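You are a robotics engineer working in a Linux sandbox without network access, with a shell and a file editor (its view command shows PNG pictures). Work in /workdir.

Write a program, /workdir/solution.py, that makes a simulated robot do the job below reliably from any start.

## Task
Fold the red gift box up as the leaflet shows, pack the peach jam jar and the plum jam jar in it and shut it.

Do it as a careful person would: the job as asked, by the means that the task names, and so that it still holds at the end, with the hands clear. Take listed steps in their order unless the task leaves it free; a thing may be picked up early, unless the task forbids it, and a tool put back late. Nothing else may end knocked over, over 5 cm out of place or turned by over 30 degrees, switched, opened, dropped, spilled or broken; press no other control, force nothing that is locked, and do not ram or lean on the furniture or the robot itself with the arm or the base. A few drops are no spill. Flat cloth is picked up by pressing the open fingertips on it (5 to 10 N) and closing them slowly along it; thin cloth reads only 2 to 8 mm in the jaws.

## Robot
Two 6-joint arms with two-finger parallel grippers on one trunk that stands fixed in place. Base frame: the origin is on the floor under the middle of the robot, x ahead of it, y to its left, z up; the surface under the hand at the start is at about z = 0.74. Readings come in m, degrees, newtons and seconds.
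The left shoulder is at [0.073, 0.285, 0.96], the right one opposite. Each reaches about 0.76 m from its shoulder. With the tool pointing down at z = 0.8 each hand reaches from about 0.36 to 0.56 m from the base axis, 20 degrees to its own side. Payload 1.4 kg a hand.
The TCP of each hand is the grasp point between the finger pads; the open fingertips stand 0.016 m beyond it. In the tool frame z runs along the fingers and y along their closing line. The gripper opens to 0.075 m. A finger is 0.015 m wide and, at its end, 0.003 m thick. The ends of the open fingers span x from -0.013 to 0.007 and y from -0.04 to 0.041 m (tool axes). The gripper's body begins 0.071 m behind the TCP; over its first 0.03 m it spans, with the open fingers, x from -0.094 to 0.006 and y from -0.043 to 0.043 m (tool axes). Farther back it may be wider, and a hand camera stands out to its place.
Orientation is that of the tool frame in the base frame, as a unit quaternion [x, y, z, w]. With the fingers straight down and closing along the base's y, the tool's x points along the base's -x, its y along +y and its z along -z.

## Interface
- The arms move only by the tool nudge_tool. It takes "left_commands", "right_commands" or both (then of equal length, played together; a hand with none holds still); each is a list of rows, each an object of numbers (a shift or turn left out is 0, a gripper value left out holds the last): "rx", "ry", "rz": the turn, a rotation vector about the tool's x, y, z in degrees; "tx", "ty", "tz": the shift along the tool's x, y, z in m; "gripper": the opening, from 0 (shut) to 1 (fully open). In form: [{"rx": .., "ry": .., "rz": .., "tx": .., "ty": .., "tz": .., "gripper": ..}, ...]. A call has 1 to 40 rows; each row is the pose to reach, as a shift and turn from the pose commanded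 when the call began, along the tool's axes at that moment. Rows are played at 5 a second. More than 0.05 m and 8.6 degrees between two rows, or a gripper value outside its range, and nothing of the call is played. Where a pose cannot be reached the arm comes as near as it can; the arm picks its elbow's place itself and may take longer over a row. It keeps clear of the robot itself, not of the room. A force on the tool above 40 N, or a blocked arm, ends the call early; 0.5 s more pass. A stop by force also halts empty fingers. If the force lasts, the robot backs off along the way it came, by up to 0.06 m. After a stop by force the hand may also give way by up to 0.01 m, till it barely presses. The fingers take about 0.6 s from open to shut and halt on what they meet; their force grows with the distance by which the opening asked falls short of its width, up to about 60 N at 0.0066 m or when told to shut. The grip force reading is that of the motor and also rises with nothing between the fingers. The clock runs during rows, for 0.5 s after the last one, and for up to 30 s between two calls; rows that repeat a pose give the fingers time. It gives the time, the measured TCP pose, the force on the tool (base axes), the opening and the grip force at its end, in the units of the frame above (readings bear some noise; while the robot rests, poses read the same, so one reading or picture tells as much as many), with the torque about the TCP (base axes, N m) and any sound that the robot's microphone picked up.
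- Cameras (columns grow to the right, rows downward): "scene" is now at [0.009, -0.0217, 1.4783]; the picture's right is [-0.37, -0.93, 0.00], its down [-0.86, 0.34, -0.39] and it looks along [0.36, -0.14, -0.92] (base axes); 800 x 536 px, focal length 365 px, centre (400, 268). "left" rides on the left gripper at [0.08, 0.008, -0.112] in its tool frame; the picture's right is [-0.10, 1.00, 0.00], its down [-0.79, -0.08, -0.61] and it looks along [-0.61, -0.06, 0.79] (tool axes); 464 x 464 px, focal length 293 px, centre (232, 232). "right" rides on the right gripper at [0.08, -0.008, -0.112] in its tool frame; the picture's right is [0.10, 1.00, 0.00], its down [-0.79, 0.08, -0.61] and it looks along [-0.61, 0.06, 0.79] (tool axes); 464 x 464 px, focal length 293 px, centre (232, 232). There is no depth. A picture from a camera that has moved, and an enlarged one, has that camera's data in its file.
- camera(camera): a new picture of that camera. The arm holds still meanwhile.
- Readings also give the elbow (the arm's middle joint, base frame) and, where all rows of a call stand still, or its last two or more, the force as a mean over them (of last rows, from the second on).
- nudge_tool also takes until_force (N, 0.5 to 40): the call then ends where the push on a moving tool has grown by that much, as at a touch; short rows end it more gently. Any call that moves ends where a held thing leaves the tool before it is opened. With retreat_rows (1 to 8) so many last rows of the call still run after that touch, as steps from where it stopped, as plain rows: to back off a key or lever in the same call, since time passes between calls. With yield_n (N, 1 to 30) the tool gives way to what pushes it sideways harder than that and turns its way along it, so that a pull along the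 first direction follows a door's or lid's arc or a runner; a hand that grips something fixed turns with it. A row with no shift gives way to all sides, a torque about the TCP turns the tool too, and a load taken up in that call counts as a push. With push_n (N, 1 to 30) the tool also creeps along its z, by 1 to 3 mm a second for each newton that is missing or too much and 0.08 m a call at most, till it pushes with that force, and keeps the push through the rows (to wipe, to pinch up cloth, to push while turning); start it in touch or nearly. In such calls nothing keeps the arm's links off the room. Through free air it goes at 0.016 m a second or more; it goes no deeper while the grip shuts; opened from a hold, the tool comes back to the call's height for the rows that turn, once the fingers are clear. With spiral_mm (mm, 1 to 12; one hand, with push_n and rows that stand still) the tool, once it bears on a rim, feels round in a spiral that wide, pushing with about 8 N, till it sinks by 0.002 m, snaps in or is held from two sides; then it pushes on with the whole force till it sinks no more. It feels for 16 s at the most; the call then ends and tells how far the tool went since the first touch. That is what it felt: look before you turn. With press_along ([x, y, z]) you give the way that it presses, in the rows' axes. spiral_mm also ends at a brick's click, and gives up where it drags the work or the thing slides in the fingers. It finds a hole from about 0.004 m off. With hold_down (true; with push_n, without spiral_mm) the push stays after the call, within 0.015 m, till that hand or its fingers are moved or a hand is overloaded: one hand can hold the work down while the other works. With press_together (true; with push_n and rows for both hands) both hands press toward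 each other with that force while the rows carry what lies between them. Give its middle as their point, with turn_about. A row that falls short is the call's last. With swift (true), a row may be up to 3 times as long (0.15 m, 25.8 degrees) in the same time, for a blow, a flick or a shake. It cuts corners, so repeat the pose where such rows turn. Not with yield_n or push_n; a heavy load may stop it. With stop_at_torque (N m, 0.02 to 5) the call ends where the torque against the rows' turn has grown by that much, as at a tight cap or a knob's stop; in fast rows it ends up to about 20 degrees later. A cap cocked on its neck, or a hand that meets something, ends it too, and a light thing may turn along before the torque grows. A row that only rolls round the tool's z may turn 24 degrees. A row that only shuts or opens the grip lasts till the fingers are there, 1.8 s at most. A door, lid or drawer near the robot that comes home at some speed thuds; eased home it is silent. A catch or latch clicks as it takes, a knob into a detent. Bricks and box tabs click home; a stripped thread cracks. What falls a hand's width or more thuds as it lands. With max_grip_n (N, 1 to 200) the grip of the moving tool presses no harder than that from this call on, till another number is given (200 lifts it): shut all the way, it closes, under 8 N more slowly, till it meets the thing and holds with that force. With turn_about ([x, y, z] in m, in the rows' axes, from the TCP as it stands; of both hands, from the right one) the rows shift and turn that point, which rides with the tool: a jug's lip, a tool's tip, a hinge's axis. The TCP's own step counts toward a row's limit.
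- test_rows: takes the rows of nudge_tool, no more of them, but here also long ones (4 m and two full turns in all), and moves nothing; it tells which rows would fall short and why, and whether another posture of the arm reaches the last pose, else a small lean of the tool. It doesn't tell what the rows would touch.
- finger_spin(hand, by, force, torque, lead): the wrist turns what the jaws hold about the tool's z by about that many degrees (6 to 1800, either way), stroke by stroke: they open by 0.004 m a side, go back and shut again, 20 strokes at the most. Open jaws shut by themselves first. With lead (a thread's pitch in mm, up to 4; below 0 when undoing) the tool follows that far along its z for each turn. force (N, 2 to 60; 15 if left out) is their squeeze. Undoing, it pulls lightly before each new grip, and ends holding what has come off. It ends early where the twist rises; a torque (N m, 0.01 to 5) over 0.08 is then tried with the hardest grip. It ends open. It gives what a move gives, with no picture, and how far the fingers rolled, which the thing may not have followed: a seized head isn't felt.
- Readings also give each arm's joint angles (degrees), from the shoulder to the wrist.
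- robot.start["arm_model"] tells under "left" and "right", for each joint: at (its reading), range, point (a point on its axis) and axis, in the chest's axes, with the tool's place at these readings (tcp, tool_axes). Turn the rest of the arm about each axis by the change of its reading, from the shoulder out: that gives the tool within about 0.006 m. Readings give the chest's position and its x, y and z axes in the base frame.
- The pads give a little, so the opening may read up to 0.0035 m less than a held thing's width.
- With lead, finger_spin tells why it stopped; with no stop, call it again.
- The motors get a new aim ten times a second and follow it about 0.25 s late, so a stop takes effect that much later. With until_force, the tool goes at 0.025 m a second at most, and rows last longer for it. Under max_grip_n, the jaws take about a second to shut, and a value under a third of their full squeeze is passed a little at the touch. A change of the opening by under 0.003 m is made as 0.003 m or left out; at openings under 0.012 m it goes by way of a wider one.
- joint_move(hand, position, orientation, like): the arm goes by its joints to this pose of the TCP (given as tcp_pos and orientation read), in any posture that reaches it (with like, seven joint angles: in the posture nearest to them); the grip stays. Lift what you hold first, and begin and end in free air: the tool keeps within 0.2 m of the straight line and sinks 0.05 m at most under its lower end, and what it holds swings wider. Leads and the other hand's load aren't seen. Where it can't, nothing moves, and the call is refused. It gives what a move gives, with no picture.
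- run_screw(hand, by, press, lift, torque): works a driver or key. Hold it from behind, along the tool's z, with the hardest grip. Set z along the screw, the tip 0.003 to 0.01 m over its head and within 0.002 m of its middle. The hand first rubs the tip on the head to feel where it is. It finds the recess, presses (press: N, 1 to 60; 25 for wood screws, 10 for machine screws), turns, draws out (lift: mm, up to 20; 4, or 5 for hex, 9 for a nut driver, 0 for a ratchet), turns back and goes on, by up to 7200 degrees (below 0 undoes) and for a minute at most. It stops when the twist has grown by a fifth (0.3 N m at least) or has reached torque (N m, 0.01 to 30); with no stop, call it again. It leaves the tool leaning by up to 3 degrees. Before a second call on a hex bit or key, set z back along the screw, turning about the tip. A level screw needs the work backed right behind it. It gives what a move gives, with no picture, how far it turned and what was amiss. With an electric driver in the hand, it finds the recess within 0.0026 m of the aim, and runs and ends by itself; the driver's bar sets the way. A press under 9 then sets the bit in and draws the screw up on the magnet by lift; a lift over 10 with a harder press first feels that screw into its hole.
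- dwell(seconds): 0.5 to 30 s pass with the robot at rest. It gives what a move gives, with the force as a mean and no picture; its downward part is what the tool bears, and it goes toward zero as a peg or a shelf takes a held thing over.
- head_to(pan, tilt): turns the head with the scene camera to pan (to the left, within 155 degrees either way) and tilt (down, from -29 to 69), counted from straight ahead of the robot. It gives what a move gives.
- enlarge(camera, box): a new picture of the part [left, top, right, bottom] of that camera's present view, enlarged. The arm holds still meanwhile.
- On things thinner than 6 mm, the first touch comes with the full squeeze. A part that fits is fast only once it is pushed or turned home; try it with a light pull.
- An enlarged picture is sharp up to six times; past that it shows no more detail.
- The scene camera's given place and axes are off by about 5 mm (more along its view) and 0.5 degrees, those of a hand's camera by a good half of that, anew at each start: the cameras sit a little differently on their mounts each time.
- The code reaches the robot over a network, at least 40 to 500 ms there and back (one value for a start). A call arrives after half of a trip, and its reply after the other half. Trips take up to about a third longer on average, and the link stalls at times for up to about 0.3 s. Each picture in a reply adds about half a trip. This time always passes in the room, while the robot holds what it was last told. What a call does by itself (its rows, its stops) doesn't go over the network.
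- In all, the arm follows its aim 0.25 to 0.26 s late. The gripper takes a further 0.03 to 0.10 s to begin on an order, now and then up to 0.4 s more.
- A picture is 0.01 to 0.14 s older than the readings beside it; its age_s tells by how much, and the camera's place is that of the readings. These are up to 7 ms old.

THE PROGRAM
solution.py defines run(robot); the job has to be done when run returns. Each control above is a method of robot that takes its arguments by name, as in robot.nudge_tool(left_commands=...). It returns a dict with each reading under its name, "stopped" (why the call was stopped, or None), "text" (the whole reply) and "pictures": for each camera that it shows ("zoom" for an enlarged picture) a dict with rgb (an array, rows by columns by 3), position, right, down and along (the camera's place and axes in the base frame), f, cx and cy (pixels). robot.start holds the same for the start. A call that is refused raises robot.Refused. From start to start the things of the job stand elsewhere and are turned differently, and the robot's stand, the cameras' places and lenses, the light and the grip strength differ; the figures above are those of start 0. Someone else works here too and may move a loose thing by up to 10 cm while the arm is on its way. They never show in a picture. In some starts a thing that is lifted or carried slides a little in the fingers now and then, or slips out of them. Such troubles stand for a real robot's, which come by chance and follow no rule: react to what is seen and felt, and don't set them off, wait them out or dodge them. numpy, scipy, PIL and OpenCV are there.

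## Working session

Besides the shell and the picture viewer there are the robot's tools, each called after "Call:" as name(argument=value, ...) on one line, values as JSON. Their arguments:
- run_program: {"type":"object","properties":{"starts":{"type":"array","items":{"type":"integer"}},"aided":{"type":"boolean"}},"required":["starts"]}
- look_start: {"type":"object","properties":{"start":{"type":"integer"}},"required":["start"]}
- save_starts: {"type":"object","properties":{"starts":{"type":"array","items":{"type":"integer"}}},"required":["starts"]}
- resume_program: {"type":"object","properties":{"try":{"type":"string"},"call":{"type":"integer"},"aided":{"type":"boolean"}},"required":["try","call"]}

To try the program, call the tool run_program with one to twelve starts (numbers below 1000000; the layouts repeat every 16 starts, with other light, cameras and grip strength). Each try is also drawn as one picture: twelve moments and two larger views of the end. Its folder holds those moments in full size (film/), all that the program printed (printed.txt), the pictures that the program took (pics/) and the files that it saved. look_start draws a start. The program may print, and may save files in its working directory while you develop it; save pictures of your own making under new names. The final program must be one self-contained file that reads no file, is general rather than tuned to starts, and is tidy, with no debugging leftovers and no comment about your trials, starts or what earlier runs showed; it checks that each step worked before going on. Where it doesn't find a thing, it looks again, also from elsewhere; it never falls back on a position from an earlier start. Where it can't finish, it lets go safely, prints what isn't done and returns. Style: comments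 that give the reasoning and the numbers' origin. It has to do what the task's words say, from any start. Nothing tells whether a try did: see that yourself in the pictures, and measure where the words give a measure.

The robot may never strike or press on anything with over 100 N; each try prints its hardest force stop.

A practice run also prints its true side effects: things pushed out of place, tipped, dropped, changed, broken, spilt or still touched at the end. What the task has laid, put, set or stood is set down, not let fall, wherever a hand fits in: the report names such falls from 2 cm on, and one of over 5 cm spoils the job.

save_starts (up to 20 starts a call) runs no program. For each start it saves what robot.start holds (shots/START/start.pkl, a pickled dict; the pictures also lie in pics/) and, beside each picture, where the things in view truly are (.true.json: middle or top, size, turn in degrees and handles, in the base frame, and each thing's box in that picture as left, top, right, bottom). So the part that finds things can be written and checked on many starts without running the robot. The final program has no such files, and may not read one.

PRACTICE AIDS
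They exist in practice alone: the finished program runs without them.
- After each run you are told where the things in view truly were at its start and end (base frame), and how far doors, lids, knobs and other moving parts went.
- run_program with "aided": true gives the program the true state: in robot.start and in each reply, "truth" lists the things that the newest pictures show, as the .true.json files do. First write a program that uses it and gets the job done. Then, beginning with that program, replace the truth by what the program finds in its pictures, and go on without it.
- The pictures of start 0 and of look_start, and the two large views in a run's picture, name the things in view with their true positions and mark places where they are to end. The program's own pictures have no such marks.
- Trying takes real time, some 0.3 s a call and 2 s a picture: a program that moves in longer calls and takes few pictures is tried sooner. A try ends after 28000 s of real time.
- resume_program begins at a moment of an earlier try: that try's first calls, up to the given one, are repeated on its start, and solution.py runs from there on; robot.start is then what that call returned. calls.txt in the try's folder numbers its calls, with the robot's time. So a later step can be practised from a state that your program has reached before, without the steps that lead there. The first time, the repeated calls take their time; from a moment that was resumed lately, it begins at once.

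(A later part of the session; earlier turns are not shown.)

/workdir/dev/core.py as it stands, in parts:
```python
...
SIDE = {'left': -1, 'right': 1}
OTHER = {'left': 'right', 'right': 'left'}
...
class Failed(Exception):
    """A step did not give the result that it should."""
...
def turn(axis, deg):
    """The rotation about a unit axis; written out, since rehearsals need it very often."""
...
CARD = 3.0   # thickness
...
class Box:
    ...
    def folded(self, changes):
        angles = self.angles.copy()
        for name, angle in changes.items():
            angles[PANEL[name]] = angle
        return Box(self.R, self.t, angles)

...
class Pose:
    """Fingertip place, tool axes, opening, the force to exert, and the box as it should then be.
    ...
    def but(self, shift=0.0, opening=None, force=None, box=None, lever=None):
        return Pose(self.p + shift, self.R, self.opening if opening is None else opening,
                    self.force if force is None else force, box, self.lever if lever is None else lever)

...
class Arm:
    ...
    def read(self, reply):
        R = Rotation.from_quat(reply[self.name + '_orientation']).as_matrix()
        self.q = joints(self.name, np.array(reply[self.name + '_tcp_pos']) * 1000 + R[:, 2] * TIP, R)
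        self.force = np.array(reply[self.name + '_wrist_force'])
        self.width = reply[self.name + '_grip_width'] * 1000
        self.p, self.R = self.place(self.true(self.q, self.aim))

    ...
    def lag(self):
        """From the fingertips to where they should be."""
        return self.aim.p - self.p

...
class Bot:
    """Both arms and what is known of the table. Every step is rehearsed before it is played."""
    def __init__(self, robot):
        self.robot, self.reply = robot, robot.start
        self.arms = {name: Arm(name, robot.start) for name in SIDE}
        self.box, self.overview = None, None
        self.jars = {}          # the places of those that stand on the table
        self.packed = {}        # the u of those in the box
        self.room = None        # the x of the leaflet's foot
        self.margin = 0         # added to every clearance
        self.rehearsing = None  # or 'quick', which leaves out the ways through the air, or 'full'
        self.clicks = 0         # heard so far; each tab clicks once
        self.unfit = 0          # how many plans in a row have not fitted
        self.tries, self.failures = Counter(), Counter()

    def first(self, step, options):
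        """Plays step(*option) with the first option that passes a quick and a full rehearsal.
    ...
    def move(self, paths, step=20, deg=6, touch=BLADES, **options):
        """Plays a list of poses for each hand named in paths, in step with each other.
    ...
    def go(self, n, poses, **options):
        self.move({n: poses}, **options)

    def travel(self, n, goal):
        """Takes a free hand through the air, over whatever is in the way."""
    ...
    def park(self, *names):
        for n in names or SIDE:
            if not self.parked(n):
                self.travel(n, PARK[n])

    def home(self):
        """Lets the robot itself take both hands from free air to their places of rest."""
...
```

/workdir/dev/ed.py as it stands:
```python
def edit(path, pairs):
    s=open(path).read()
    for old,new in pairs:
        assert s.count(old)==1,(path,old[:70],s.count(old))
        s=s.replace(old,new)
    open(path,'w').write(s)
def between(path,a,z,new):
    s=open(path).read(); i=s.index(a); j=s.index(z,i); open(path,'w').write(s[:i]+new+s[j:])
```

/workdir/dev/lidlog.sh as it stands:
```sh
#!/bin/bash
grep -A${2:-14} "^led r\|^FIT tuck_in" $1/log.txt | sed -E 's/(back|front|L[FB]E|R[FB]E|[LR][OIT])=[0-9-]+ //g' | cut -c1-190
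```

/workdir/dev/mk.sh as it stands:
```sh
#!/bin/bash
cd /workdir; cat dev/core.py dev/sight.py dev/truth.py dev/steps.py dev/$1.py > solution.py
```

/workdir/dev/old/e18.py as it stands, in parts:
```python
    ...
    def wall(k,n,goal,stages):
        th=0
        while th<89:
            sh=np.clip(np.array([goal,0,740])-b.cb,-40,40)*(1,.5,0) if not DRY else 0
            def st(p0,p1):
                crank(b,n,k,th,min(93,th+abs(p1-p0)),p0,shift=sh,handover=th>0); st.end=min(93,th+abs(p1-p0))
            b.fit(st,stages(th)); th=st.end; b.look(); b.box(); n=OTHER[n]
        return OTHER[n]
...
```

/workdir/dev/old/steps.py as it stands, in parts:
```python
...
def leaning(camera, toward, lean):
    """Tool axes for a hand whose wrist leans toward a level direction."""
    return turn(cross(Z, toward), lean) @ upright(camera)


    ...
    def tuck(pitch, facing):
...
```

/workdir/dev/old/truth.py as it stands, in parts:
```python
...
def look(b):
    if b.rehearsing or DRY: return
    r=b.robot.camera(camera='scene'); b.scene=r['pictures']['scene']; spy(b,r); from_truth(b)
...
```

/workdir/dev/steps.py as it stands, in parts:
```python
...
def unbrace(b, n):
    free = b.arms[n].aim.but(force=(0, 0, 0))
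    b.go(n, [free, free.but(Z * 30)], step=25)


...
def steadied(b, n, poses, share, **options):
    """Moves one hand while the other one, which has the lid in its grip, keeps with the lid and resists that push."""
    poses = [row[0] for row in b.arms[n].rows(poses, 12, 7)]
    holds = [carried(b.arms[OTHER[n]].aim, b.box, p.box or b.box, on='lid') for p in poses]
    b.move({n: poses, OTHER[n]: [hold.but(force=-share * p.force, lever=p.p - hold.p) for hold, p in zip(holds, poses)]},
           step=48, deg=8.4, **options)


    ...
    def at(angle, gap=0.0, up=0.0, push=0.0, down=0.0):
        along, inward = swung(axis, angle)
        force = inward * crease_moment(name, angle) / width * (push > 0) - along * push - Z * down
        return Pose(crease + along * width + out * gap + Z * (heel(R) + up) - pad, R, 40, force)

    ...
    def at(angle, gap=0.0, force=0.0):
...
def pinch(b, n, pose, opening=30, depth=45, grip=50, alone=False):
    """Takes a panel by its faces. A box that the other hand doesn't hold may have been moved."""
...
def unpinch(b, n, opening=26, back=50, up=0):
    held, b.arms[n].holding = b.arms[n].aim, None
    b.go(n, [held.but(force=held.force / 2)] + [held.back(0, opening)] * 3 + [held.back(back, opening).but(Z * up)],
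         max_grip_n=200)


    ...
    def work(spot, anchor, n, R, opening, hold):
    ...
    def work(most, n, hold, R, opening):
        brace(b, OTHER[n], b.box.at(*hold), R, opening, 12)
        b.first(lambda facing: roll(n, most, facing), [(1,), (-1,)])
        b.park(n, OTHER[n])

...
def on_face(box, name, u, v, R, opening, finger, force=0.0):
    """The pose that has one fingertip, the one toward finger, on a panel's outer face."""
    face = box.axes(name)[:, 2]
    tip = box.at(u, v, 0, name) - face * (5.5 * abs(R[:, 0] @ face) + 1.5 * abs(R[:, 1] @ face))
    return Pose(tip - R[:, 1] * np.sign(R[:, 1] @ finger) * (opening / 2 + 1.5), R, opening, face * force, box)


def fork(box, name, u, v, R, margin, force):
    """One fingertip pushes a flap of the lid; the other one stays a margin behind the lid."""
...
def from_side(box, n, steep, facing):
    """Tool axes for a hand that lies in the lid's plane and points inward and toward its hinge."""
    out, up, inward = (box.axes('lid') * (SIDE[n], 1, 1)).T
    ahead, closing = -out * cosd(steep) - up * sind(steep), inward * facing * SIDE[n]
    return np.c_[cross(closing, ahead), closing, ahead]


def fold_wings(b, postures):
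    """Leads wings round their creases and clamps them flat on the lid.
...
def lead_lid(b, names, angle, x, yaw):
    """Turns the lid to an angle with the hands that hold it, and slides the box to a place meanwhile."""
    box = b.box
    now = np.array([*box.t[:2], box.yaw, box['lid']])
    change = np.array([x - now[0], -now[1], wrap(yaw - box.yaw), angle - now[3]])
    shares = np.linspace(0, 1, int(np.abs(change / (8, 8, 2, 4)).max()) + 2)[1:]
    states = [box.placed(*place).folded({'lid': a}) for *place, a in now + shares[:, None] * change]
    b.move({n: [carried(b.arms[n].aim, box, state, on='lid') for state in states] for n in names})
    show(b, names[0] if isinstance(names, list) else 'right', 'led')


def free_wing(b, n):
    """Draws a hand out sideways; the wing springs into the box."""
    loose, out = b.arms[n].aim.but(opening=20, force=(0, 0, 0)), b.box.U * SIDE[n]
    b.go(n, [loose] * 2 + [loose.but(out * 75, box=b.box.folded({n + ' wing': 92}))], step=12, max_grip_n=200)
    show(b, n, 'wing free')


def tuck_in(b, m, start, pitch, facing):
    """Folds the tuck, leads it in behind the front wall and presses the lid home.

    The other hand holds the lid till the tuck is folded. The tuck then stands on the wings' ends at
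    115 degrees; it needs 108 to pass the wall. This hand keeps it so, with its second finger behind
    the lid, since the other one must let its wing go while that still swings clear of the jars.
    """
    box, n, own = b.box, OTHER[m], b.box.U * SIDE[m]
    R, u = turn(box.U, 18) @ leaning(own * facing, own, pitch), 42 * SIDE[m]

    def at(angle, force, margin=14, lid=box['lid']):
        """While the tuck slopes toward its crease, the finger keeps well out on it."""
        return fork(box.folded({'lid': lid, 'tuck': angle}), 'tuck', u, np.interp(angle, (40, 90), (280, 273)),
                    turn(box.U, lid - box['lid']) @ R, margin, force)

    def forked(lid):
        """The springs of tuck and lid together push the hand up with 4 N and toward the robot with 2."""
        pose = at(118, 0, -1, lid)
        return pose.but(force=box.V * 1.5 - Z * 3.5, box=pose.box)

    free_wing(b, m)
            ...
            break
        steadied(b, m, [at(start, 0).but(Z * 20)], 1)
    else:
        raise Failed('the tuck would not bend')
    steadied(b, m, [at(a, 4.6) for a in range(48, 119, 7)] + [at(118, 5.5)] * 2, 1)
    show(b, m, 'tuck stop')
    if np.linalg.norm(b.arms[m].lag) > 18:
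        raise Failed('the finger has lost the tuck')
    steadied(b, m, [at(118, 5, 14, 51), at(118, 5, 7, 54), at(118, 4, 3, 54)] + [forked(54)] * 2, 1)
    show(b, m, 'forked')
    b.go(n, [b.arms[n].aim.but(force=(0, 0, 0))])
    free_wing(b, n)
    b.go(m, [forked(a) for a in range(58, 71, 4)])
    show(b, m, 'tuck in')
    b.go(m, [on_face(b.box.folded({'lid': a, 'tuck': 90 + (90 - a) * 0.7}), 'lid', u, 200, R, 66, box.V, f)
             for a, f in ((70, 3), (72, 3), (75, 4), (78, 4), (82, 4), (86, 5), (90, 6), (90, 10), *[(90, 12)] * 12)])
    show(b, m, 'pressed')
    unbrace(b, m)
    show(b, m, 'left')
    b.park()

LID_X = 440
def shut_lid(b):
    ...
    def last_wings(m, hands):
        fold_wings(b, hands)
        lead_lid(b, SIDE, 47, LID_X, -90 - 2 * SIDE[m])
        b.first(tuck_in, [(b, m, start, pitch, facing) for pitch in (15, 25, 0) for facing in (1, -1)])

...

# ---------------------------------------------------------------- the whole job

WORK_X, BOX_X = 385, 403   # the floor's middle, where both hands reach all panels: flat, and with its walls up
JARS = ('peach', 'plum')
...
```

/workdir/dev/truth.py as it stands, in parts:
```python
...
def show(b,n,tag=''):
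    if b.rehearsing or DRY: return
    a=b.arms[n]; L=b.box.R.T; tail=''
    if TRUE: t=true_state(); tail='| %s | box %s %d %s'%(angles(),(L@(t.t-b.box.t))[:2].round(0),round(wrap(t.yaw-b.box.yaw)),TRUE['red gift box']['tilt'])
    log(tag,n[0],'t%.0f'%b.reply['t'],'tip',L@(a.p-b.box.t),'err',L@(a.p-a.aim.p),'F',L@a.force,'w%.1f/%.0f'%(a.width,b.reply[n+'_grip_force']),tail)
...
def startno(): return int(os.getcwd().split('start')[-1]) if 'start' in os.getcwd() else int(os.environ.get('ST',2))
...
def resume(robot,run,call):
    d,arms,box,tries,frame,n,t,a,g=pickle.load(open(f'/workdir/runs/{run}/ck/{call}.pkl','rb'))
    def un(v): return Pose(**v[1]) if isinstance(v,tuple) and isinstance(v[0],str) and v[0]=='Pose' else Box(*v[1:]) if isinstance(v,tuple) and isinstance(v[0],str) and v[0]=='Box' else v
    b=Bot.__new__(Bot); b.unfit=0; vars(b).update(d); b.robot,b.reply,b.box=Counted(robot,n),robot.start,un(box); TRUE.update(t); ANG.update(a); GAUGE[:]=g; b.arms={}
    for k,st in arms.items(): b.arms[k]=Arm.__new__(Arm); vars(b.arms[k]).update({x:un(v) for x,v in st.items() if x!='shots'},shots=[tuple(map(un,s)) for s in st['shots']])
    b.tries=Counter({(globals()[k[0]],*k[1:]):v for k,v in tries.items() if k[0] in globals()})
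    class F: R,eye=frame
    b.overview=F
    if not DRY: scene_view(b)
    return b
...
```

```bash
cd /workdir; export OMP_NUM_THREADS=1; python3 - <<'E'
import sys; sys.path.insert(0,'dev')
from ed import *
edit('dev/steps.py',[
('def tuck_in(b, m, start, pitch, facing):','def tuck_in(b, m, start, pitch, facing, aside):'),
('leaning(own * facing, own, pitch), 42 * SIDE[m]','leaning(own * facing, own, pitch), aside * SIDE[m]'),
('''    def at(angle, force, margin=14, lid=box['lid']):
        """While the tuck slopes toward its crease, the finger keeps well out on it."""
        return fork(box.folded({'lid': lid, 'tuck': angle}), 'tuck', u, np.interp(angle, (40, 90), (280, 273)),
                    turn(box.U, lid - box['lid']) @ R, margin, force)

    def forked(lid):
        """The springs of tuck and lid together push the hand up with 4 N and toward the robot with 2."""
        pose = at(118, 0, -1, lid)
        return pose.but(force=box.V * 1.5 - Z * 3.5, box=pose.box)
''','''    def at(angle, force):
        """While the tuck slopes toward its crease, the finger keeps well out on it."""
        return fork(box.folded({'tuck': angle}), 'tuck', u, np.interp(angle, (40, 90), (280, 273)), R, 14, force)

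    def forked(lid, margin=1, push=0.5):
        """Far out on the tuck and low on the lid, the fingers' level pushes all but cancel, so the box stays put."""
        state = box.folded({'lid': lid, 'tuck': 116})
        pose = fork(state, 'tuck', u, 283 - margin, turn(box.U, lid - box['lid'] - 10 + margin) @ R, margin, 0)
        return pose.but(force=box.V * push - Z * (3.5 - push / 2), box=state)
'''),
('''[at(118, 5, 14, 51), at(118, 5, 7, 54), at(118, 4, 3, 54)] + [forked(54)] * 2, 1)''','''[forked(50, 9, 4.5), forked(52, 6, 4), forked(52, 3, 3)] + [forked(52)] * 2, 1)'''),
('[forked(a) for a in range(58, 71, 4)]','[forked(a) for a in (55, 58, 61, 64, 65)]'),
('''[(b, m, start, pitch, facing) for pitch in (15, 25, 0) for facing in (1, -1)])''','''[(b, m, start, pitch, facing, aside) for aside in (26, 42) for pitch in (15, 25, 0) for facing in (1, -1)])'''),
])
E
dev/mk.sh r1; time WHY=12 python3 dev/mc.py lid 6
```

```text
{'ok': 6} 5.0s each
   6 ('first_wing', ['left', (30, -1)])
   6 ('hold', ['left', 3, 45, -1])
   2 ('last_wings', ['left', {'left': (20, 1)}])
   1 ('last_wings', ['left', {'left': (30, -1)}])
   3 ('last_wings', ['left', {'left': (40, -1)}])
   6 ('tuck_in', ['left', 0, 15, 1, 26])
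75 tuck_in/travel box  l [  4. -12.  -2.] lid
45 last_wings/fold_wings joint limit  l q6+
45 tuck_in/travel box  l [ 4. 12. -2.] left wing
40 tuck_in/travel box  l [ 4. 12. -2.] lid
25 last_wings/fold_wings box  l [-80.  10. -84.] tuck
20 tuck_in/travel box  l [ -5. -12.  -2.] left wing
20 tuck_in/travel box  l [  4. -12.  -2.] left wing
10 last_wings/fold_wings box  l [-56.  10. -84.] tuck
real	0m30.668s
user	0m29.932s
sys	0m0.462s
```

Call:
resume_program(try="066_start311", call=293, aided=true)

```text
start 311: the program ran to its end; ended at 906 s after 132 calls; force stops 0; side effects: none; picture: runs/070_start311/film.png
truly, at the start (base frame, m): red gift box middle [0.398, -0.094, 0.741], turned 178.0 degrees; peach jam jar middle [0.338, 0.173, 0.761], turned 95.0 degrees; red gift box inside top [0.398, -0.098, 0.743], turned 178.0 degrees; plum jam jar middle [0.26, -0.433, 0.761], turned -97.0 degrees; red gift box right lid wing middle [0.285, -0.27, 0.741], turned to 0.0 degrees (shut 90.0, open 0.0); red gift box lid middle [0.392, -0.274, 0.741], turned to -0.0 degrees (shut 90.0, open 0.0); red gift box tuck flap middle [0.389, -0.359, 0.741], turned to -0.0 degrees (shut 90.0, open 0.0); red gift box right back ear middle [0.28, -0.179, 0.741], turned to 0.0 degrees (shut 90.0, open 0.0); red gift box back wall middle [0.395, -0.185, 0.741], turned to -0.0 degrees (shut 90.0, open 0.0); red gift box right front ear middle [0.286, -0.001, 0.741], turned to -0.0 degrees (shut 90.0, open 0.0); red gift box left lid wing middle [0.499, -0.277, 0.741], turned to 0.0 degrees (shut 90.0, open 0.0); red gift box right outer wall middle [0.271, -0.09, 0.741], turned to -0.0 degrees (shut 90.0, open 0.0); red gift box right wall top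 middle [0.233, -0.089, 0.741], turned to 0.0 degrees (shut 90.0, open 0.0); red gift box front wall middle [0.401, -0.004, 0.741], turned to 0.0 degrees (shut 90.0, open 0.0); red gift box left back ear middle [0.51, -0.187, 0.741], turned to 0.0 degrees (shut 90.0, open 0.0); red gift box right inner wall middle [0.197, -0.088, 0.741], turned to 0.0 degrees (shut 90.0, open 0.0)
truly, at the end (base frame, m): red gift box middle [0.501, 0.013, 0.741], turned -48.0 degrees; peach jam jar middle [0.456, 0.023, 0.764], turned 135.0 degrees; plum jam jar middle [0.504, -0.033, 0.764], turned -58.0 degrees; red gift box left wall top middle [0.441, 0.08, 0.81], turned to 89.5 degrees (shut 90.0, open 0.0); red gift box left lid wing middle [0.453, 0.072, 0.837], turned to 103.3 degrees (shut 90.0, open 0.0)
truly, parts that move: red gift box right lid wing turns from 90 (shut) to 0 (open) degrees: 0 at the start, 0 to 172 on the way, 103.3 at the end; red gift box lid turns from 90 (shut) to 0 (open) degrees: -0 at the start, -1.9 to 67.5 on the way, 38.7 at the end; red gift box tuck flap turns from 90 (shut) to 0 (open) degrees: -0 at the start, -0.2 to 114.7 on the way, 68.1 at the end; red gift box right back ear turns from 90 (shut) to 0 (open) degrees: 0 at the start, 0 to 0 on the way, 0 at the end; red gift box back wall turns from 90 (shut) to 0 (open) degrees: -0 at the start, -0 to 91.1 on the way, 90.2 at the end; red gift box right front ear turns from 90 (shut) to 0 (open) degrees: -0 at the start, -0 to 89.5 on the way, 89.5 at the end; red gift box left lid wing turns from 90 (shut) to 0 (open) degrees: 0 at the start, 0 to 172 on the way, 103.3 at the end; red gift box right outer wall turns from 90 (shut) to 0 (open) degrees: -0 at the start, -0 to 89.6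 on the way, 89.6 at the end
shut lid
shut lid
    broken off: the finger has lost the tuck
shut lid
    broken off: the finger has lost the tuck
shut lid
    broken off: out of reach
shut lid
    broken off: out of reach
shut lid
    broken off: out of reach
shut lid
    broken off: out of reach
shut lid
    broken off: out of reach
shut lid
    broken off: out of reach
shut lid
    broken off: out of reach
shut lid
    broken off: out of reach
shut lid
    broken off: out of reach
```

```bash
cd /workdir; dev/lidlog.sh runs/070_start311
```

```text
led r t716 tip [ 41.8   4.  114.4] err [ 1.8 -4.1  1.9] F [2.4 0.2 0.2] w7.8/48 | LW=172 lid=44 RW=172 | box [ 1. -3.] -1 0
FIT tuck_in ['.', 'left', 0, 15, 1, 26] 
wing free l t719 tip [-114.4    8.   111.2] err [ 0.6 -0.1 -1.3] F [ 0.6  1.2 -0.6] w19.7/0 | LW=100 lid=44 RW=172 | box [-2.  0.] -2 0
tuck 41 l t727 tip [-26.4 -47.7 157.3] err [-0.4 -4.8 -1.8] F [ 0.4 -0.8  2.9] w46.6/0 | LW=100 lid=44 RW=172 tuck=46 | box [-3.  0.] -1 0
tuck stop l t730 tip [-28.5 -10.4 114.5] err [-2.5 -3.4 -4.2] F [-0.3 -5.1  0.8] w58.1/2 | LW=100 lid=43 RW=172 tuck=115 | box [-2.  1.] -3 1
forked l t732 tip [-26.8  -9.8 104.6] err [-0.8  2.7  4.4] F [-0.2 -1.3  4.2] w56.4/3 | LW=100 lid=49 RW=172 tuck=113 | box [-0.  3.] -5 0
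wing free r t736 tip [113.8   2.7 105.2] err [-1.2 -1.8 -2.7] F [-0.4 -0.2 -0.3] w19.7/0 | LW=100 lid=49 RW=103 tuck=113 | box [-0.  4.] -5 0
tuck in l t738 tip [-27.3 -17.8  83.3] err [-1.3 -0.2 -0.2] F [ 0.1 -0.7  4.3] w56.4/2 | LW=100 lid=68 RW=103 tuck=108 | box [-0.  4.] -5 0
pressed l t743 tip [-24.5 -39.2  85.5] err [ 1.5 11.3 22. ] F [-1.8 -0.  20.5] w65.6/0 | LW=100 lid=66 RW=103 tuck=105 | box [ -3. -13.] 0 0
left l t744 tip [-29.2 -48.2  89.4] err [-3.2  2.3 -4.1] F [ 0.9  0.5 -2.5] w66.0/0 | LW=100 lid=66 RW=103 tuck=105 | box [ -3. -13.] 0 0
see look 2 0.50 [ 1.7 -2.4] -0.5 {'LT': -10, 'LW': 6, 'RT': -8}
see look 3 0.57 [ 1.7 -2.2] -0.5 {'LT': -11, 'LW': 6, 'RT': -9}
== shut_lid call 330 t752 cpu8 [436.   9.] -94 lid=35 tuck=77 LW=105 RW=105 | jars {} {'peach': -41, 'plum': 31}
FIT shut_lid.last_wings ['left', {'left': (30, -1), 'right': (30, -1)}] 
wing 128 r t768 tip [ 58.1   3.6 132.1] err [-2.9  3.1  8.5] F [ 1.1 -1.7  0.9] w38.1/0 | LW=129 lid=29 RW=129 tuck=66 | box [-2. -2.] 0 0
wing 146 r t770 tip [ 51.6   2.  127.9] err [ 0.4 -1.   2.5] F [ 1.  -1.4  0.5] w26.2/0 | LW=147 lid=35 RW=145 tuck=66 | box [-1. -2.] 0 0
--
led r t775 tip [ 44.5  -2.8 120.2] err [ 4.5 -0.6  1.6] F [ 3.6 -1.6  2.6] w7.1/49 | LW=172 lid=48 RW=172 tuck=65 | box [-3.  0.] -1 0
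FIT tuck_in ['.', 'left', -21, 15, 1, 26] 
wing free l t778 tip [-114.4   -0.7  116.3] err [ 0.6  1.4 -2.3] F [-0.7  0.4 -1.1] w20.4/0 | LW=102 lid=48 RW=172 tuck=65 | box [-4.  1.] -1 0
tuck 41 l t790 tip [-35.2 -64.  141.1] err [ -9.2 -18.2 -15.4] F [ 0.  -1.5  0.7] w47.6/0 | LW=102 lid=43 RW=172 tuck=73 | box [-9. 12.] -2 4
tuck stop l t793 tip [-34.  -32.6 111. ] err [ -8.  -23.6  -5.7] F [ -1.5 -10.4   2.8] w56.4/0 | LW=102 lid=48 RW=172 tuck=115 | box [ 2. 24.] -13 0
PIC 345 lid=48 tuck=115
TROUBLE shut_lid Failed('the finger has lost the tuck') t793 [('shut_lid', 1933), ('last_wings', 1927), ('tuck_in', 1885)]
FIT let_go.<lambda> ['.'] 
FIT let_go.<lambda> ['.'] 
see look 4 0.63 [ 1.7 -0.7] -0.7 {'LT': -11, 'LI': 9, 'LW': 3, 'LFE': 3}
see look 5 0.65 [ 1.7 -0.4] -0.7 {'LT': -12, 'LI': 9, 'LW': -5, 'LFE': 5}
== shut_lid call 354 t809 cpu12 [422.  15.] -93 lid=29 tuck=72 LW=97 RW=102 | jars {} {'peach': -41, 'plum': 31}
FIT shut_lid.last_wings ['right', {'right': (30, -1), 'left': (30, -1)}] 
wing 120 l t826 tip [-62.2  -0.5 129.4] err [3.1 0.4 6.4] F [0.3 0.2 0.2] w45.2/0 | LW=121 lid=30 RW=122 tuck=67 | box [-0. -2.] 1 0
wing 144 l t827 tip [-50.3  -0.3 127.9] err [ 0.8 -1.9  3.3] F [0.3 0.  0.9] w27.5/0 | LW=145 lid=34 RW=148 tuck=67 | box [-0. -2.] 1 0
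wing 162 l t829 tip [-45.1   5.2 130.3] err [-1.2 -1.2  2.6] F [-1.9 -0.3  0.4] w16.0/1 | LW=162 lid=34 RW=162 tuck=67 | box [ 1. -2.] 1 0
--
led r t832 tip [ 43.7  -7.  116.4] err [3.7 0.2 3. ] F [ 3.4  2.  -0.2] w7.5/47 | LW=172 lid=51 RW=172 tuck=67 | box [ 1. -4.] 0 0
FIT tuck_in ['.', 'right', -21, 25, 1, 26] 
wing free r t835 tip [112.8  -6.6 112.5] err [-2.2  0.7 -0.9] F [-0.3 -0.5  0.9] w19.7/0 | LW=172 lid=51 RW=103 tuck=67 | box [ 4. -1.] 1 0
tuck 41 r t846 tip [ 38.7 -73.5 130. ] err [ 12.7 -19.5 -19.6] F [ 0.2 -2.3  0.4] w49.0/0 | LW=172 lid=45 RW=103 tuck=78 | box [7. 9.] 2 4
tuck stop r t849 tip [ 38.4 -37.6 100.3] err [ 12.4 -23.1 -11.1] F [ 1.2 -7.7  1.2] w58.1/0 | LW=172 lid=52 RW=103 tuck=115 | box [-5. 22.] 14 0
PIC 369 lid=52 tuck=115
TROUBLE shut_lid Failed('the finger has lost the tuck') t849 [('shut_lid', 1933), ('last_wings', 1927), ('tuck_in', 1885)]
FIT let_go.<lambda> ['.'] 
FIT let_go.<lambda> ['.'] 
SEE-BAD look 6 0.09 [-1.5 -1.8] -13.9 {'LT': -12, 'LW': -38}
see look 7 0.61 [ 2.2 -1. ] -0.6 {'LT': -12, 'LW': -3}
== shut_lid call 379 t865 cpu18 [489.  21.] -48 lid=30 tuck=81 LW=100 RW=105 | jars {} {'peach': -41, 'plum': 31}
PIC 380 LW=103
TROUBLE shut_lid Unfit('out of reach') t865 [('shut_lid', 1933)]
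see look 8 0.68 [ 2.3 -1.1] -0.5 {'LT': -10}
== shut_lid call 384 t871 cpu20 [489.  21.] -48 lid=39 tuck=65 LW=104 RW=95 | jars {} {'peach': -41, 'plum': 31}
```

```bash
cd /workdir; export OMP_NUM_THREADS=1; python3 - <<'E'
import sys; sys.path.insert(0,'dev')
from ed import *
s=open('dev/steps.py').read()
a=s.index('def tuck_in('); z=s.index('# ---------------------------------------------------------------- the whole job')
new='''def tuck_in(b, m, pitch, facing, aside):
    """Folds the tuck, leads it in behind the front wall and presses the lid home.

    The other hand holds the lid till the tuck is folded. The tuck then stands on the wings' ends at
    115 degrees; it needs 108 to pass the wall. This hand keeps it so, with its second finger behind
    the lid, since the other one must let its wing go while that still swings clear of the jars.
    """
    box, n, own = b.box, OTHER[m], b.box.U * SIDE[m]
    R, u, start = turn(box.U, 18) @ leaning(own * facing, own, pitch), aside * SIDE[m], int(box['tuck'])

    def at(angle, force):
        """While the tuck slopes toward its crease, the finger keeps well out on it."""
        return fork(box.folded({'tuck': angle}), 'tuck', u, np.interp(angle, (40, 90), (280, 273)), R, 14, force)

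    def forked(lid, margin=1, push=0.5):
        """Far out on the tuck and low on the lid, the fingers' level pushes all but cancel, so the box stays put.

        From 60 degrees on the tuck is inside, and the fingers draw back to keep 6 mm above the wall.
        """
        state, v = box.folded({'lid': lid, 'tuck': 116}), np.interp(lid, (59, 68), (283, 268)) - margin
        pose = fork(state, 'tuck', u, v, turn(box.U, lid - box['lid'] - 10 + margin) @ R, margin, 0)
        return pose.but(force=box.V * push - Z * (3.5 - push / 2), box=state)

    def crease():
        """Starts the fold, which needs 3.9 N at the finger's 46 mm."""
        for force in (4.8, 6.2, 7.6):
            b.go(m, [at(start, 0).but(Z * 4)], step=10)
            steadied(b, m, [at(start, force / 2)] + [at(a, force) for a in range(start + 6, 42, 7)], 1)
            show(b, m, 'tuck 41')
            if b.arms[m].lag[2] > -7:
                return
            steadied(b, m, [at(start, 0).but(Z * 20)], 1)
        raise Failed('the tuck would not bend')

    free_wing(b, m)
    b.travel(m, at(start, 0).but(Z * 30))
    if start < 40:
        crease()
    else:
        b.go(m, [at(start, 0)], step=10)
    # A tuck that has been folded before yields with little force at first.
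    steadied(b, m, [at(a, np.interp(a, (55, 111), (4.6 if start < 40 else 0.5, 4.6))) for a in range(48, 119, 7)]
             + [at(118, 5.5)] * 2, 1)
    show(b, m, 'tuck stop')
    if np.linalg.norm(b.arms[m].lag) > 18:
        raise Failed('the finger has lost the tuck')
    b.creased |= not b.rehearsing
    steadied(b, m, [forked(50, 9, 4.5), forked(52, 6, 4), forked(52, 3, 3)] + [forked(52)] * 2, 1)
    show(b, m, 'forked')
    b.go(n, [b.arms[n].aim.but(force=(0, 0, 0))])
    free_wing(b, n)
    b.go(m, [forked(a) for a in (54, 56, 58, 60, 62, 65, 68, 68)])
    show(b, m, 'tuck in')
    b.go(m, [on_face(b.box.folded({'lid': a, 'tuck': 90 + (90 - a) * 0.7}), 'lid', u, 200, R, 66, box.V, f)
             for a, f in ((69, 3), (72, 3), (75, 4), (78, 4), (82, 4), (86, 5), (90, 6), (90, 10), *[(90, 12)] * 12)])
    show(b, m, 'pressed')
    unbrace(b, m)
    show(b, m, 'left')
    b.park()


def shut_lid(b):
    """Folds the wings in, lowers the lid till they are between the side walls, and tucks it in."""
    postures = [(steep, facing) for steep in (30, 40, 20, 50) for facing in (-1, 1)]
    # The hand that holds the lid last turns its fingers' straight edge to the tuck. The slanting one would bar it.
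    holding = [(30, -1), (25, -1), (20, -1), (35, -1), (14, -1)]
    # A half open lid is seen edge on, so the tuck's angle is taken on the safe side: short of where
    # it rests once it has been folded, or else even outward.
    if b.box['lid'] > 15:
        b.box = b.box.folded({'tuck': 42 if b.creased or b.box['tuck'] > 55 else -21})
    else:
        b.box = b.box.folded({'tuck': 0})

    def hold(m, yaw, *posture):
        """The other wrist will be near the end of its roll; each degree that the box is turned spares it two."""
        grip = Pose(b.box.at(66 * SIDE[m], 205, CARD / 2, 'lid'), from_side(b.box, m, *posture))
        pinch(b, m, grip, 36, 70, alone=True)
        lead_lid(b, [m], b.box['lid'], BOX_X, -90 - yaw * SIDE[m])
        b.first(first_wing, [(m, posture) for posture in holding])

    def first_wing(m, posture):
        fold_wings(b, {OTHER[m]: posture})
        unpinch(b, m, 32, 85)
        b.first(last_wings, [(m, {m: posture}) for posture in postures])

    def last_wings(m, hands):
        fold_wings(b, hands)
        lead_lid(b, list(SIDE), 47, LID_X, -90 - 2 * SIDE[m])
        b.first(tuck_in, [(b, m, pitch, facing, aside)
                          for aside in (26, 42) for pitch in (15, 25, 0) for facing in (1, -1)])

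    flat = [m for m in SIDE if b.box[m + ' wing'] < 25]
    if flat:
        b.first(hold, [(m, yaw, steep, facing)
                       for steep in (45, 35) for facing in (-1, 1) for yaw in (3, 6, 0) for m in flat])
    else:
        b.first(last_wings, [(m, {m: one, OTHER[m]: other}) for other in holding for one in postures for m in SIDE])
    look(b, 'lid', 'tuck', 'left wing', 'right wing')


'''
open('dev/steps.py','w').write(s[:a]+new+s[z:])
edit('dev/steps.py',[
("WORK_X, BOX_X = 385, 403   # the floor's middle, where both hands reach all panels: flat, and with its walls up",
 "# The floor's middle, where both hands reach all panels: flat, with its walls up, and with its lid half down.\nWORK_X, BOX_X, LID_X = 385, 403, 440"),
("""    show(b, names[0] if isinstance(names, list) else 'right', 'led')""","""    show(b, names[-1], 'led')"""),
("""    b.move({n: poses, OTHER[n]: [hold.but(force=-share * p.force, lever=p.p - hold.p) for hold, p in zip(holds, poses)]},
           step=48, deg=8.4, **options)""","""    holds = [hold.but(force=-share * p.force, lever=p.p - hold.p) for hold, p in zip(holds, poses)]
    b.move({n: poses, OTHER[n]: holds}, step=48, deg=8.4, **options)"""),
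])
edit('dev/core.py',[("        self.unfit = 0          # how many plans in a row have not fitted\n","        self.creased = False    # whether the lid's tuck has been folded to its stop\n        self.unfit = 0          # how many plans in a row have not fitted\n")])
edit('dev/truth.py',[("b=Bot.__new__(Bot); b.unfit=0;","b=Bot.__new__(Bot); b.unfit=0; b.creased=False;")])
E
cat > dev/r1.py <<'E'


def main(robot):
    t = robot.start['t']
    if startno() == 311 and 745 < t < 760:
        b = resume(robot, '070_start311', 330)
    else:
        b = resume(robot, *{311: ('066_start311', 293), 312: ('066_start312', 317), 131: ('062_start131', 327), 134: ('062_start134', 306)}[startno()])
    b.tries[shut_lid, ] = 11
    work(b)
E
dev/mk.sh r1; WHY=0 python3 dev/mc.py lid 3
```

```text
{'ok': 3} 3.7s each
   3 ('first_wing', ['left', (30, -1)])
   3 ('hold', ['left', 3, 45, -1])
   2 ('last_wings', ['left', {'left': (20, 1)}])
   1 ('last_wings', ['left', {'left': (40, -1)}])
   3 ('tuck_in', ['left', 15, 1, 26])
```

Call:
resume_program(try="066_start311", call=293, aided=true)

```text
start 311: the program ran to its end; ended at 756 s after 37 calls; force stops 0; side effects: none; picture: runs/071_start311/film.png
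truly, at the start (base frame, m): red gift box middle [0.398, -0.094, 0.741], turned 178.0 degrees; peach jam jar middle [0.338, 0.173, 0.761], turned 95.0 degrees; red gift box inside top [0.398, -0.098, 0.743], turned 178.0 degrees; plum jam jar middle [0.26, -0.433, 0.761], turned -97.0 degrees; red gift box right lid wing middle [0.285, -0.27, 0.741], turned to 0.0 degrees (shut 90.0, open 0.0); red gift box lid middle [0.392, -0.274, 0.741], turned to -0.0 degrees (shut 90.0, open 0.0); red gift box tuck flap middle [0.389, -0.359, 0.741], turned to -0.0 degrees (shut 90.0, open 0.0); red gift box right back ear middle [0.28, -0.179, 0.741], turned to 0.0 degrees (shut 90.0, open 0.0); red gift box back wall middle [0.395, -0.185, 0.741], turned to -0.0 degrees (shut 90.0, open 0.0); red gift box right front ear middle [0.286, -0.001, 0.741], turned to -0.0 degrees (shut 90.0, open 0.0); red gift box left lid wing middle [0.499, -0.277, 0.741], turned to 0.0 degrees (shut 90.0, open 0.0); red gift box right outer wall middle [0.271, -0.09, 0.741], turned to -0.0 degrees (shut 90.0, open 0.0); red gift box right wall top middle [0.233, -0.089, 0.741], turned to 0.0 degrees (shut 90.0, open 0.0); red gift box front wall middle [0.401, -0.004, 0.741], turned to 0.0 degrees (shut 90.0, open 0.0); red gift box left back ear middle [0.51, -0.187, 0.741], turned to 0.0 degrees (shut 90.0, open 0.0); red gift box right inner wall middle [0.197, -0.088, 0.741], turned to 0.0 degrees (shut 90.0, open 0.0)
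truly, at the end (base frame, m): red gift box middle [0.457, -0.008, 0.741], turned -90.0 degrees; red gift box left wall top middle [0.458, 0.082, 0.81], turned to 89.9 degrees (shut 90.0, open 0.0); red gift box right wall top middle [0.456, -0.098, 0.81], turned to 89.1 degrees (shut 90.0, open 0.0); red gift box left front ear middle [0.426, 0.083, 0.774], turned to 89.5 degrees (shut 90.0, open 0.0); red gift box right front ear middle [0.425, -0.098, 0.774], turned to 89.5 degrees (shut 90.0, open 0.0)
truly, parts that move: red gift box right lid wing turns from 90 (shut) to 0 (open) degrees: 0 at the start, 0 to 172 on the way, 103.2 at the end; red gift box lid turns from 90 (shut) to 0 (open) degrees: -0 at the start, -2 to 91.5 on the way, 91.5 at the end; red gift box tuck flap turns from 90 (shut) to 0 (open) degrees: -0 at the start, -0.2 to 114.7 on the way, 88.1 at the end; red gift box right back ear turns from 90 (shut) to 0 (open) degrees: 0 at the start, 0 to 0 on the way, 0 at the end; red gift box back wall turns from 90 (shut) to 0 (open) degrees: -0 at the start, -0 to 91.1 on the way, 90.9 at the end; red gift box right front ear turns from 90 (shut) to 0 (open) degrees: -0 at the start, -0 to 89.5 on the way, 89.5 at the end; red gift box left lid wing turns from 90 (shut) to 0 (open) degrees: 0 at the start, 0 to 172 on the way, 100.1 at the end; red gift box right outer wall turns from 90 (shut) to 0 (open) degrees: -0 at the start, -0 to 89.6 on the way, 89.6 at the end
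shut lid
```

```bash
cd /workdir; dev/lidlog.sh runs/071_start311
```

```text
led r t715 tip [ 42.1   3.7 114.1] err [ 2.1 -4.4  1.6] F [ 3.8 -0.8  0.1] w7.8/48 | LW=172 lid=45 RW=172 | box [ 1. -3.] -1 0
FIT tuck_in ['.', 'left', 15, 1, 26] 
wing free l t718 tip [-114.5    8.3  111.1] err [ 0.5  0.2 -1.4] F [ 0.2  1.4 -0.3] w20.7/0 | LW=100 lid=44 RW=172 | box [-2.  0.] -2 0
tuck 41 l t726 tip [-26.5 -47.5 156.2] err [-0.5 -4.6 -2.9] F [ 0.  -1.5  2.7] w46.9/0 | LW=100 lid=44 RW=172 tuck=48 | box [-3.  0.] -1 0
tuck stop l t729 tip [-28.5 -10.3 114.4] err [-2.5 -3.3 -4.3] F [-1.  -6.   0.7] w56.4/2 | LW=100 lid=43 RW=172 tuck=115 | box [-1.  2.] -4 1
forked l t732 tip [-26.9 -10.7 105. ] err [-0.9  1.9  4.8] F [-0.5 -1.6  3.8] w56.4/3 | LW=100 lid=49 RW=172 tuck=112 | box [-0.  2.] -5 0
wing free r t735 tip [113.7   2.7 105.5] err [-1.3 -1.9 -2.5] F [-0.4 -0.7  0.3] w19.7/0 | LW=100 lid=49 RW=103 tuck=112 | box [1. 3.] -5 0
  TEXT ['stopped in row 8 (left hand): the held thing left the tool; the commanded pose is now the measured one']
tuck in l t738 tip [-25.7 -25.4  86.7] err [ 0.3  1.  -3.6] F [1.  1.8 1.7] w38.8/3 | LW=100 lid=73 RW=103 tuck=103 | box [1. 8.] -5 0
pressed l t744 tip [-28.7 -50.1  61.5] err [-2.7  0.4 -2. ] F [-0.4 -1.1 12. ] w66.6/1 | LW=100 lid=91 RW=103 tuck=88 | box [-0.  3.] -2 0
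left l t745 tip [-26.4 -49.4  90.9] err [-0.4  1.1 -2.6] F [ 0.1 -1.1 -0.2] w66.3/0 | LW=100 lid=92 RW=103 tuck=88 | box [-0.  3.] -2 0
see look 2 0.83 [1.8 0. ] -0.6 {'LT': -11, 'RT': -9, 'RFE': 4}
== done call 330 t754 cpu6 [445.   1.] -90 lid=91 tuck=90 LW=70 RW=105 | jars {} {'peach': -41, 'plum': 31}
```

Call:
resume_program(try="070_start311", call=330, aided=true)

```text
start 311: the program ran to its end; ended at 823 s after 29 calls; force stops 0; side effects: none; picture: runs/072_start311/film.png
truly, at the start (base frame, m): red gift box middle [0.398, -0.094, 0.741], turned 178.0 degrees; peach jam jar middle [0.338, 0.173, 0.761], turned 95.0 degrees; red gift box inside top [0.398, -0.098, 0.743], turned 178.0 degrees; plum jam jar middle [0.26, -0.433, 0.761], turned -97.0 degrees; red gift box right lid wing middle [0.285, -0.27, 0.741], turned to 0.0 degrees (shut 90.0, open 0.0); red gift box lid middle [0.392, -0.274, 0.741], turned to -0.0 degrees (shut 90.0, open 0.0); red gift box tuck flap middle [0.389, -0.359, 0.741], turned to -0.0 degrees (shut 90.0, open 0.0); red gift box right back ear middle [0.28, -0.179, 0.741], turned to 0.0 degrees (shut 90.0, open 0.0); red gift box back wall middle [0.395, -0.185, 0.741], turned to -0.0 degrees (shut 90.0, open 0.0); red gift box right front ear middle [0.286, -0.001, 0.741], turned to -0.0 degrees (shut 90.0, open 0.0); red gift box left lid wing middle [0.499, -0.277, 0.741], turned to 0.0 degrees (shut 90.0, open 0.0); red gift box right outer wall middle [0.271, -0.09, 0.741], turned to -0.0 degrees (shut 90.0, open 0.0); red gift box right wall top middle [0.233, -0.089, 0.741], turned to 0.0 degrees (shut 90.0, open 0.0); red gift box front wall middle [0.401, -0.004, 0.741],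 turned to 0.0 degrees (shut 90.0, open 0.0); red gift box left back ear middle [0.51, -0.187, 0.741], turned to 0.0 degrees (shut 90.0, open 0.0); red gift box right inner wall middle [0.197, -0.088, 0.741], turned to 0.0 degrees (shut 90.0, open 0.0)
truly, at the end (base frame, m): red gift box middle [0.454, 0.021, 0.741], turned -95.0 degrees; peach jam jar middle [0.444, 0.058, 0.764], turned 91.0 degrees; plum jam jar middle [0.436, -0.015, 0.764], turned -100.0 degrees; red gift box left wall top middle [0.461, 0.111, 0.81], turned to 89.7 degrees (shut 90.0, open 0.0); red gift box left front ear middle [0.43, 0.113, 0.774], turned to 89.5 degrees (shut 90.0, open 0.0); red gift box left lid wing middle [0.462, 0.097, 0.834], turned to 102.0 degrees (shut 90.0, open 0.0); red gift box left outer wall middle [0.462, 0.114, 0.776], turned to 89.6 degrees (shut 90.0, open 0.0); red gift box left inner wall middle [0.461, 0.107, 0.776], turned to 89.7 degrees (shut 90.0, open 0.0)
truly, parts that move: red gift box right lid wing turns from 90 (shut) to 0 (open) degrees: 0 at the start, 0 to 172 on the way, 103.1 at the end; red gift box lid turns from 90 (shut) to 0 (open) degrees: -0 at the start, -1.9 to 73.3 on the way, 42.1 at the end; red gift box tuck flap turns from 90 (shut) to 0 (open) degrees: -0 at the start, -0.2 to 114.7 on the way, 67.4 at the end; red gift box right back ear turns from 90 (shut) to 0 (open) degrees: 0 at the start, 0 to 0 on the way, 0 at the end; red gift box back wall turns from 90 (shut) to 0 (open) degrees: -0 at the start, -0 to 91.1 on the way, 89.9 at the end; red gift box right front ear turns from 90 (shut) to 0 (open) degrees: -0 at the start, -0 to -0 on the way, -0 at the end; red gift box left lid wing turns from 90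 (shut) to 0 (open) degrees: 0 at the start, 0 to 172 on the way, 102 at the end; red gift box right outer wall turns from 90 (shut) to 0 (open) degrees: -0 at the start, -0 to 89.6 on the way, 89.6 at the end
shut lid
```

```bash
cd /workdir; sed -E 's/(back|front|L[FB]E|R[FB]E|[LR][OIT])=[0-9-]+ //g' runs/072_start311/log.txt | cut -c1-190
```

```text
== shut_lid call 332 t755 cpu1 [436.   9.] -94 lid=35 tuck=77 LW=105 RW=105 | jars {} {'peach': -41, 'plum': 31}
FIT shut_lid.last_wings ['left', {'left': (30, -1), 'right': (30, -1)}] 
wing 128 r t769 tip [ 58.2   3.6 132.3] err [-2.8  3.2  8.7] F [ 0.5 -0.1  0.3] w38.1/0 | lid=29 tuck=66 | box [-2. -2.] 0 0
wing 146 r t771 tip [ 50.8   1.1 127.8] err [-0.4 -2.   2.5] F [ 1.  -1.2 -0.2] w26.2/0 | lid=35 tuck=66 | box [-2. -2.] 0 0
wing 164 r t772 tip [ 45.2   6.4 129.8] err [ 0.7 -1.3  1.2] F [ 2.  -0.4 -0.3] w13.3/1 | lid=36 tuck=65 | box [-2. -1.] 0 0
wing flat l t774 tip [-45.9   9.3 132. ] err [-5.9 -0.3  2.1] F [-4.6 -0.8  2.2] w7.5/47 | lid=35 tuck=65 | box [-2. -1.] -1 0
wing flat r t774 tip [ 44.4   7.7 131.4] err [ 4.4 -1.8  1.5] F [ 3.6 -0.8  0.8] w6.8/51 | lid=35 tuck=65 | box [-2. -1.] -1 0
led r t776 tip [ 44.7  -3.2 120.2] err [ 4.7 -1.   1.5] F [ 4.6 -1.1  1.1] w6.8/52 | lid=48 tuck=65 | box [-2.  0.] -1 0
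FIT tuck_in ['.', 'left', 15, 1, 26] 
wing free l t779 tip [-114.7   -1.   115.9] err [ 0.3  1.1 -2.7] F [0.9 1.  0.1] w20.4/0 | lid=47 tuck=65 | box [-4.  2.] -2 0
tuck stop l t794 tip [-29.7 -10.4 115.2] err [-3.7 -1.4 -1.6] F [-0.9 -5.  -1.2] w58.5/2 | lid=46 tuck=115 | box [-6.  1.] -2 1
forked l t797 tip [-26.7 -13.2 101.2] err [-0.7  0.8  3.1] F [-1.6 -1.9  3.3] w56.8/2 | lid=51 tuck=114 | box [-5.  2.] -3 0
wing free r t800 tip [114.  -8. 111.] err [-1.  -1.8 -2.4] F [-1.2  0.3 -1.5] w19.7/0 | lid=52 tuck=113 | box [-5.  2.] -3 0
  TEXT ['stopped in row 8 (left hand): the held thing left the tool; the commanded pose is now the measured one']
tuck in l t804 tip [-27.7 -26.6  84.9] err [-1.7  1.1 -3.5] F [1.1 1.1 2. ] w40.1/4 | lid=73 tuck=105 | box [-5.  6.] -3 0
pressed l t809 tip [-28.1 -45.2  85. ] err [-2.1  6.9 23.2] F [-2.  -1.  22.6] w66.0/0 | lid=69 tuck=104 | box [-10. -19.] 7 0
left l t811 tip [-30.9 -51.7  87.2] err [-4.9  0.4 -4.7] F [ 1.2  0.3 -0.5] w66.6/0 | lid=68 tuck=104 | box [-10. -19.] 7 0
see look 1 0.50 [1.9 1. ] 0.0 {'LT': -11, 'LI': 9}
see look 2 0.56 [ 1.7 -0.1] -0.0 {'LW': 3, 'LT': -11, 'LI': 9}
== shut_lid call 358 t819 cpu6 [442.  29.] -95 lid=40 tuck=62 LW=105 RW=101 | jars {} {'peach': -41, 'plum': 31}
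ERROR Failed('"shut lid" keeps failing') [('run', 1209), ('main', 2062), ('work', 2040)]
```

```bash
cd /workdir; export OMP_NUM_THREADS=1; python3 - <<'E'
import sys; sys.path.insert(0,'dev')
from ed import *
edit('dev/steps.py',[
("""        From 60 degrees on the tuck is inside, and the fingers draw back to keep 6 mm above the wall.
""","""        From 57 degrees on the tuck is inside, and the fingers draw back to keep 12 mm above the wall.
"""),
("np.interp(lid, (59, 68), (283, 268)) - margin","np.interp(lid, (57, 64), (283, 271)) - margin"),
('''    def crease():
''','''    def pressing(lid, force):
        """One finger on the lid. The hand is nearly upright before it opens, or the other one would catch the wall."""
        v, opening = (np.interp(lid, (65, 72), span) for span in ((192, 200), (48, 66)))
        state = box.folded({'lid': lid, 'tuck': 90 + (90 - lid) * 0.7})
        return on_face(state, 'lid', u, v, turn(box.U, -10) @ R, opening, box.V, force)

    def crease():
'''),
("[forked(a) for a in (54, 56, 58, 60, 62, 65, 68, 68)]","[forked(a) for a in (54, 56, 58, 60, 62, 64)]"),
("""    b.go(m, [on_face(b.box.folded({'lid': a, 'tuck': 90 + (90 - a) * 0.7}), 'lid', u, 200, R, 66, box.V, f)
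             for a, f in ((69, 3), (72, 3), (75, 4), (78, 4), (82, 4), (86, 5), (90, 6), (90, 10), *[(90, 12)] * 12)])
""","""    b.go(m, [pressing(65, 3)] * 2)
    show(b, m, 'upright')
    b.go(m, [pressing(a, np.interp(a, (72, 90), (3, 6))) for a in range(69, 91, 3)] + [pressing(90, 10)]
         + [pressing(90, 12)] * 12)
"""),
])
E
dev/mk.sh r1; WHY=6 python3 dev/mc.py lid 6
```

```text
{'ok': 6} 3.3s each
   6 ('first_wing', ['left', (30, -1)])
   6 ('hold', ['left', 3, 45, -1])
   2 ('last_wings', ['left', {'left': (20, 1)}])
   1 ('last_wings', ['left', {'left': (30, -1)}])
   3 ('last_wings', ['left', {'left': (40, -1)}])
   6 ('tuck_in', ['left', 15, 1, 26])
75 tuck_in/travel box  l [  4. -12.  -2.] lid
45 last_wings/fold_wings joint limit  l q6+
45 tuck_in/travel box  l [ 4. 12. -2.] left wing
40 tuck_in/travel box  l [ 4. 12. -2.] lid
25 last_wings/fold_wings box  l [-80.  10. -84.] tuck
20 tuck_in/travel box  l [ -5. -12.  -2.] left wing
```

Call:
resume_program(try="070_start311", call=330, aided=true)

```text
start 311: the program ran to its end; ended at 821 s after 28 calls; force stops 0; side effects: none; picture: runs/073_start311/film.png
truly, at the start (base frame, m): red gift box middle [0.398, -0.094, 0.741], turned 178.0 degrees; peach jam jar middle [0.338, 0.173, 0.761], turned 95.0 degrees; red gift box inside top [0.398, -0.098, 0.743], turned 178.0 degrees; plum jam jar middle [0.26, -0.433, 0.761], turned -97.0 degrees; red gift box right lid wing middle [0.285, -0.27, 0.741], turned to 0.0 degrees (shut 90.0, open 0.0); red gift box lid middle [0.392, -0.274, 0.741], turned to -0.0 degrees (shut 90.0, open 0.0); red gift box tuck flap middle [0.389, -0.359, 0.741], turned to -0.0 degrees (shut 90.0, open 0.0); red gift box right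 back ear middle [0.28, -0.179, 0.741], turned to 0.0 degrees (shut 90.0, open 0.0); red gift box back wall middle [0.395, -0.185, 0.741], turned to -0.0 degrees (shut 90.0, open 0.0); red gift box right front ear middle [0.286, -0.001, 0.741], turned to -0.0 degrees (shut 90.0, open 0.0); red gift box left lid wing middle [0.499, -0.277, 0.741], turned to 0.0 degrees (shut 90.0, open 0.0); red gift box right outer wall middle [0.271, -0.09, 0.741], turned to -0.0 degrees (shut 90.0, open 0.0); red gift box right wall top middle [0.233, -0.089, 0.741], turned to 0.0 degrees (shut 90.0, open 0.0); red gift box front wall middle [0.401, -0.004, 0.741], turned to 0.0 degrees (shut 90.0, open 0.0); red gift box left back ear middle [0.51, -0.187, 0.741], turned to 0.0 degrees (shut 90.0, open 0.0); red gift box right inner wall middle [0.197, -0.088, 0.741], turned to 0.0 degrees (shut 90.0, open 0.0)
truly, at the end (base frame, m): red gift box middle [0.456, -0.003, 0.741], turned -91.0 degrees; red gift box left wall top middle [0.458, 0.087, 0.81], turned to 89.8 degrees (shut 90.0, open 0.0); red gift box left front ear middle [0.426, 0.088, 0.774], turned to 89.5 degrees (shut 90.0, open 0.0); red gift box right wall top middle [0.454, -0.093, 0.81], turned to 89.0 degrees (shut 90.0, open 0.0)
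truly, parts that move: red gift box right lid wing turns from 90 (shut) to 0 (open) degrees: 0 at the start, 0 to 0 on the way, 0 at the end; red gift box lid turns from 90 (shut) to 0 (open) degrees: -0 at the start, -0 to 91.3 on the way, 91.3 at the end; red gift box tuck flap turns from 90 (shut) to 0 (open) degrees: -0 at the start, -0 to 114.7 on the way, 88.3 at the end; red gift box right back ear turns from 90 (shut) to 0 (open) degrees: 0 at the start, 0 to 0 on the way, 0 at the end; red gift box back wall turns from 90 (shut) to 0 (open) degrees: -0 at the start, -0 to -0 on the way, -0 at the end; red gift box right front ear turns from 90 (shut) to 0 (open) degrees: -0 at the start, -0 to -0 on the way, -0 at the end; red gift box left lid wing turns from 90 (shut) to 0 (open) degrees: 0 at the start, 0 to 0 on the way, 0 at the end; red gift box right outer wall turns from 90 (shut) to 0 (open) degrees: -0 at the start, -0 to 89.6 on the way, 89.6 at the end
shut lid
```

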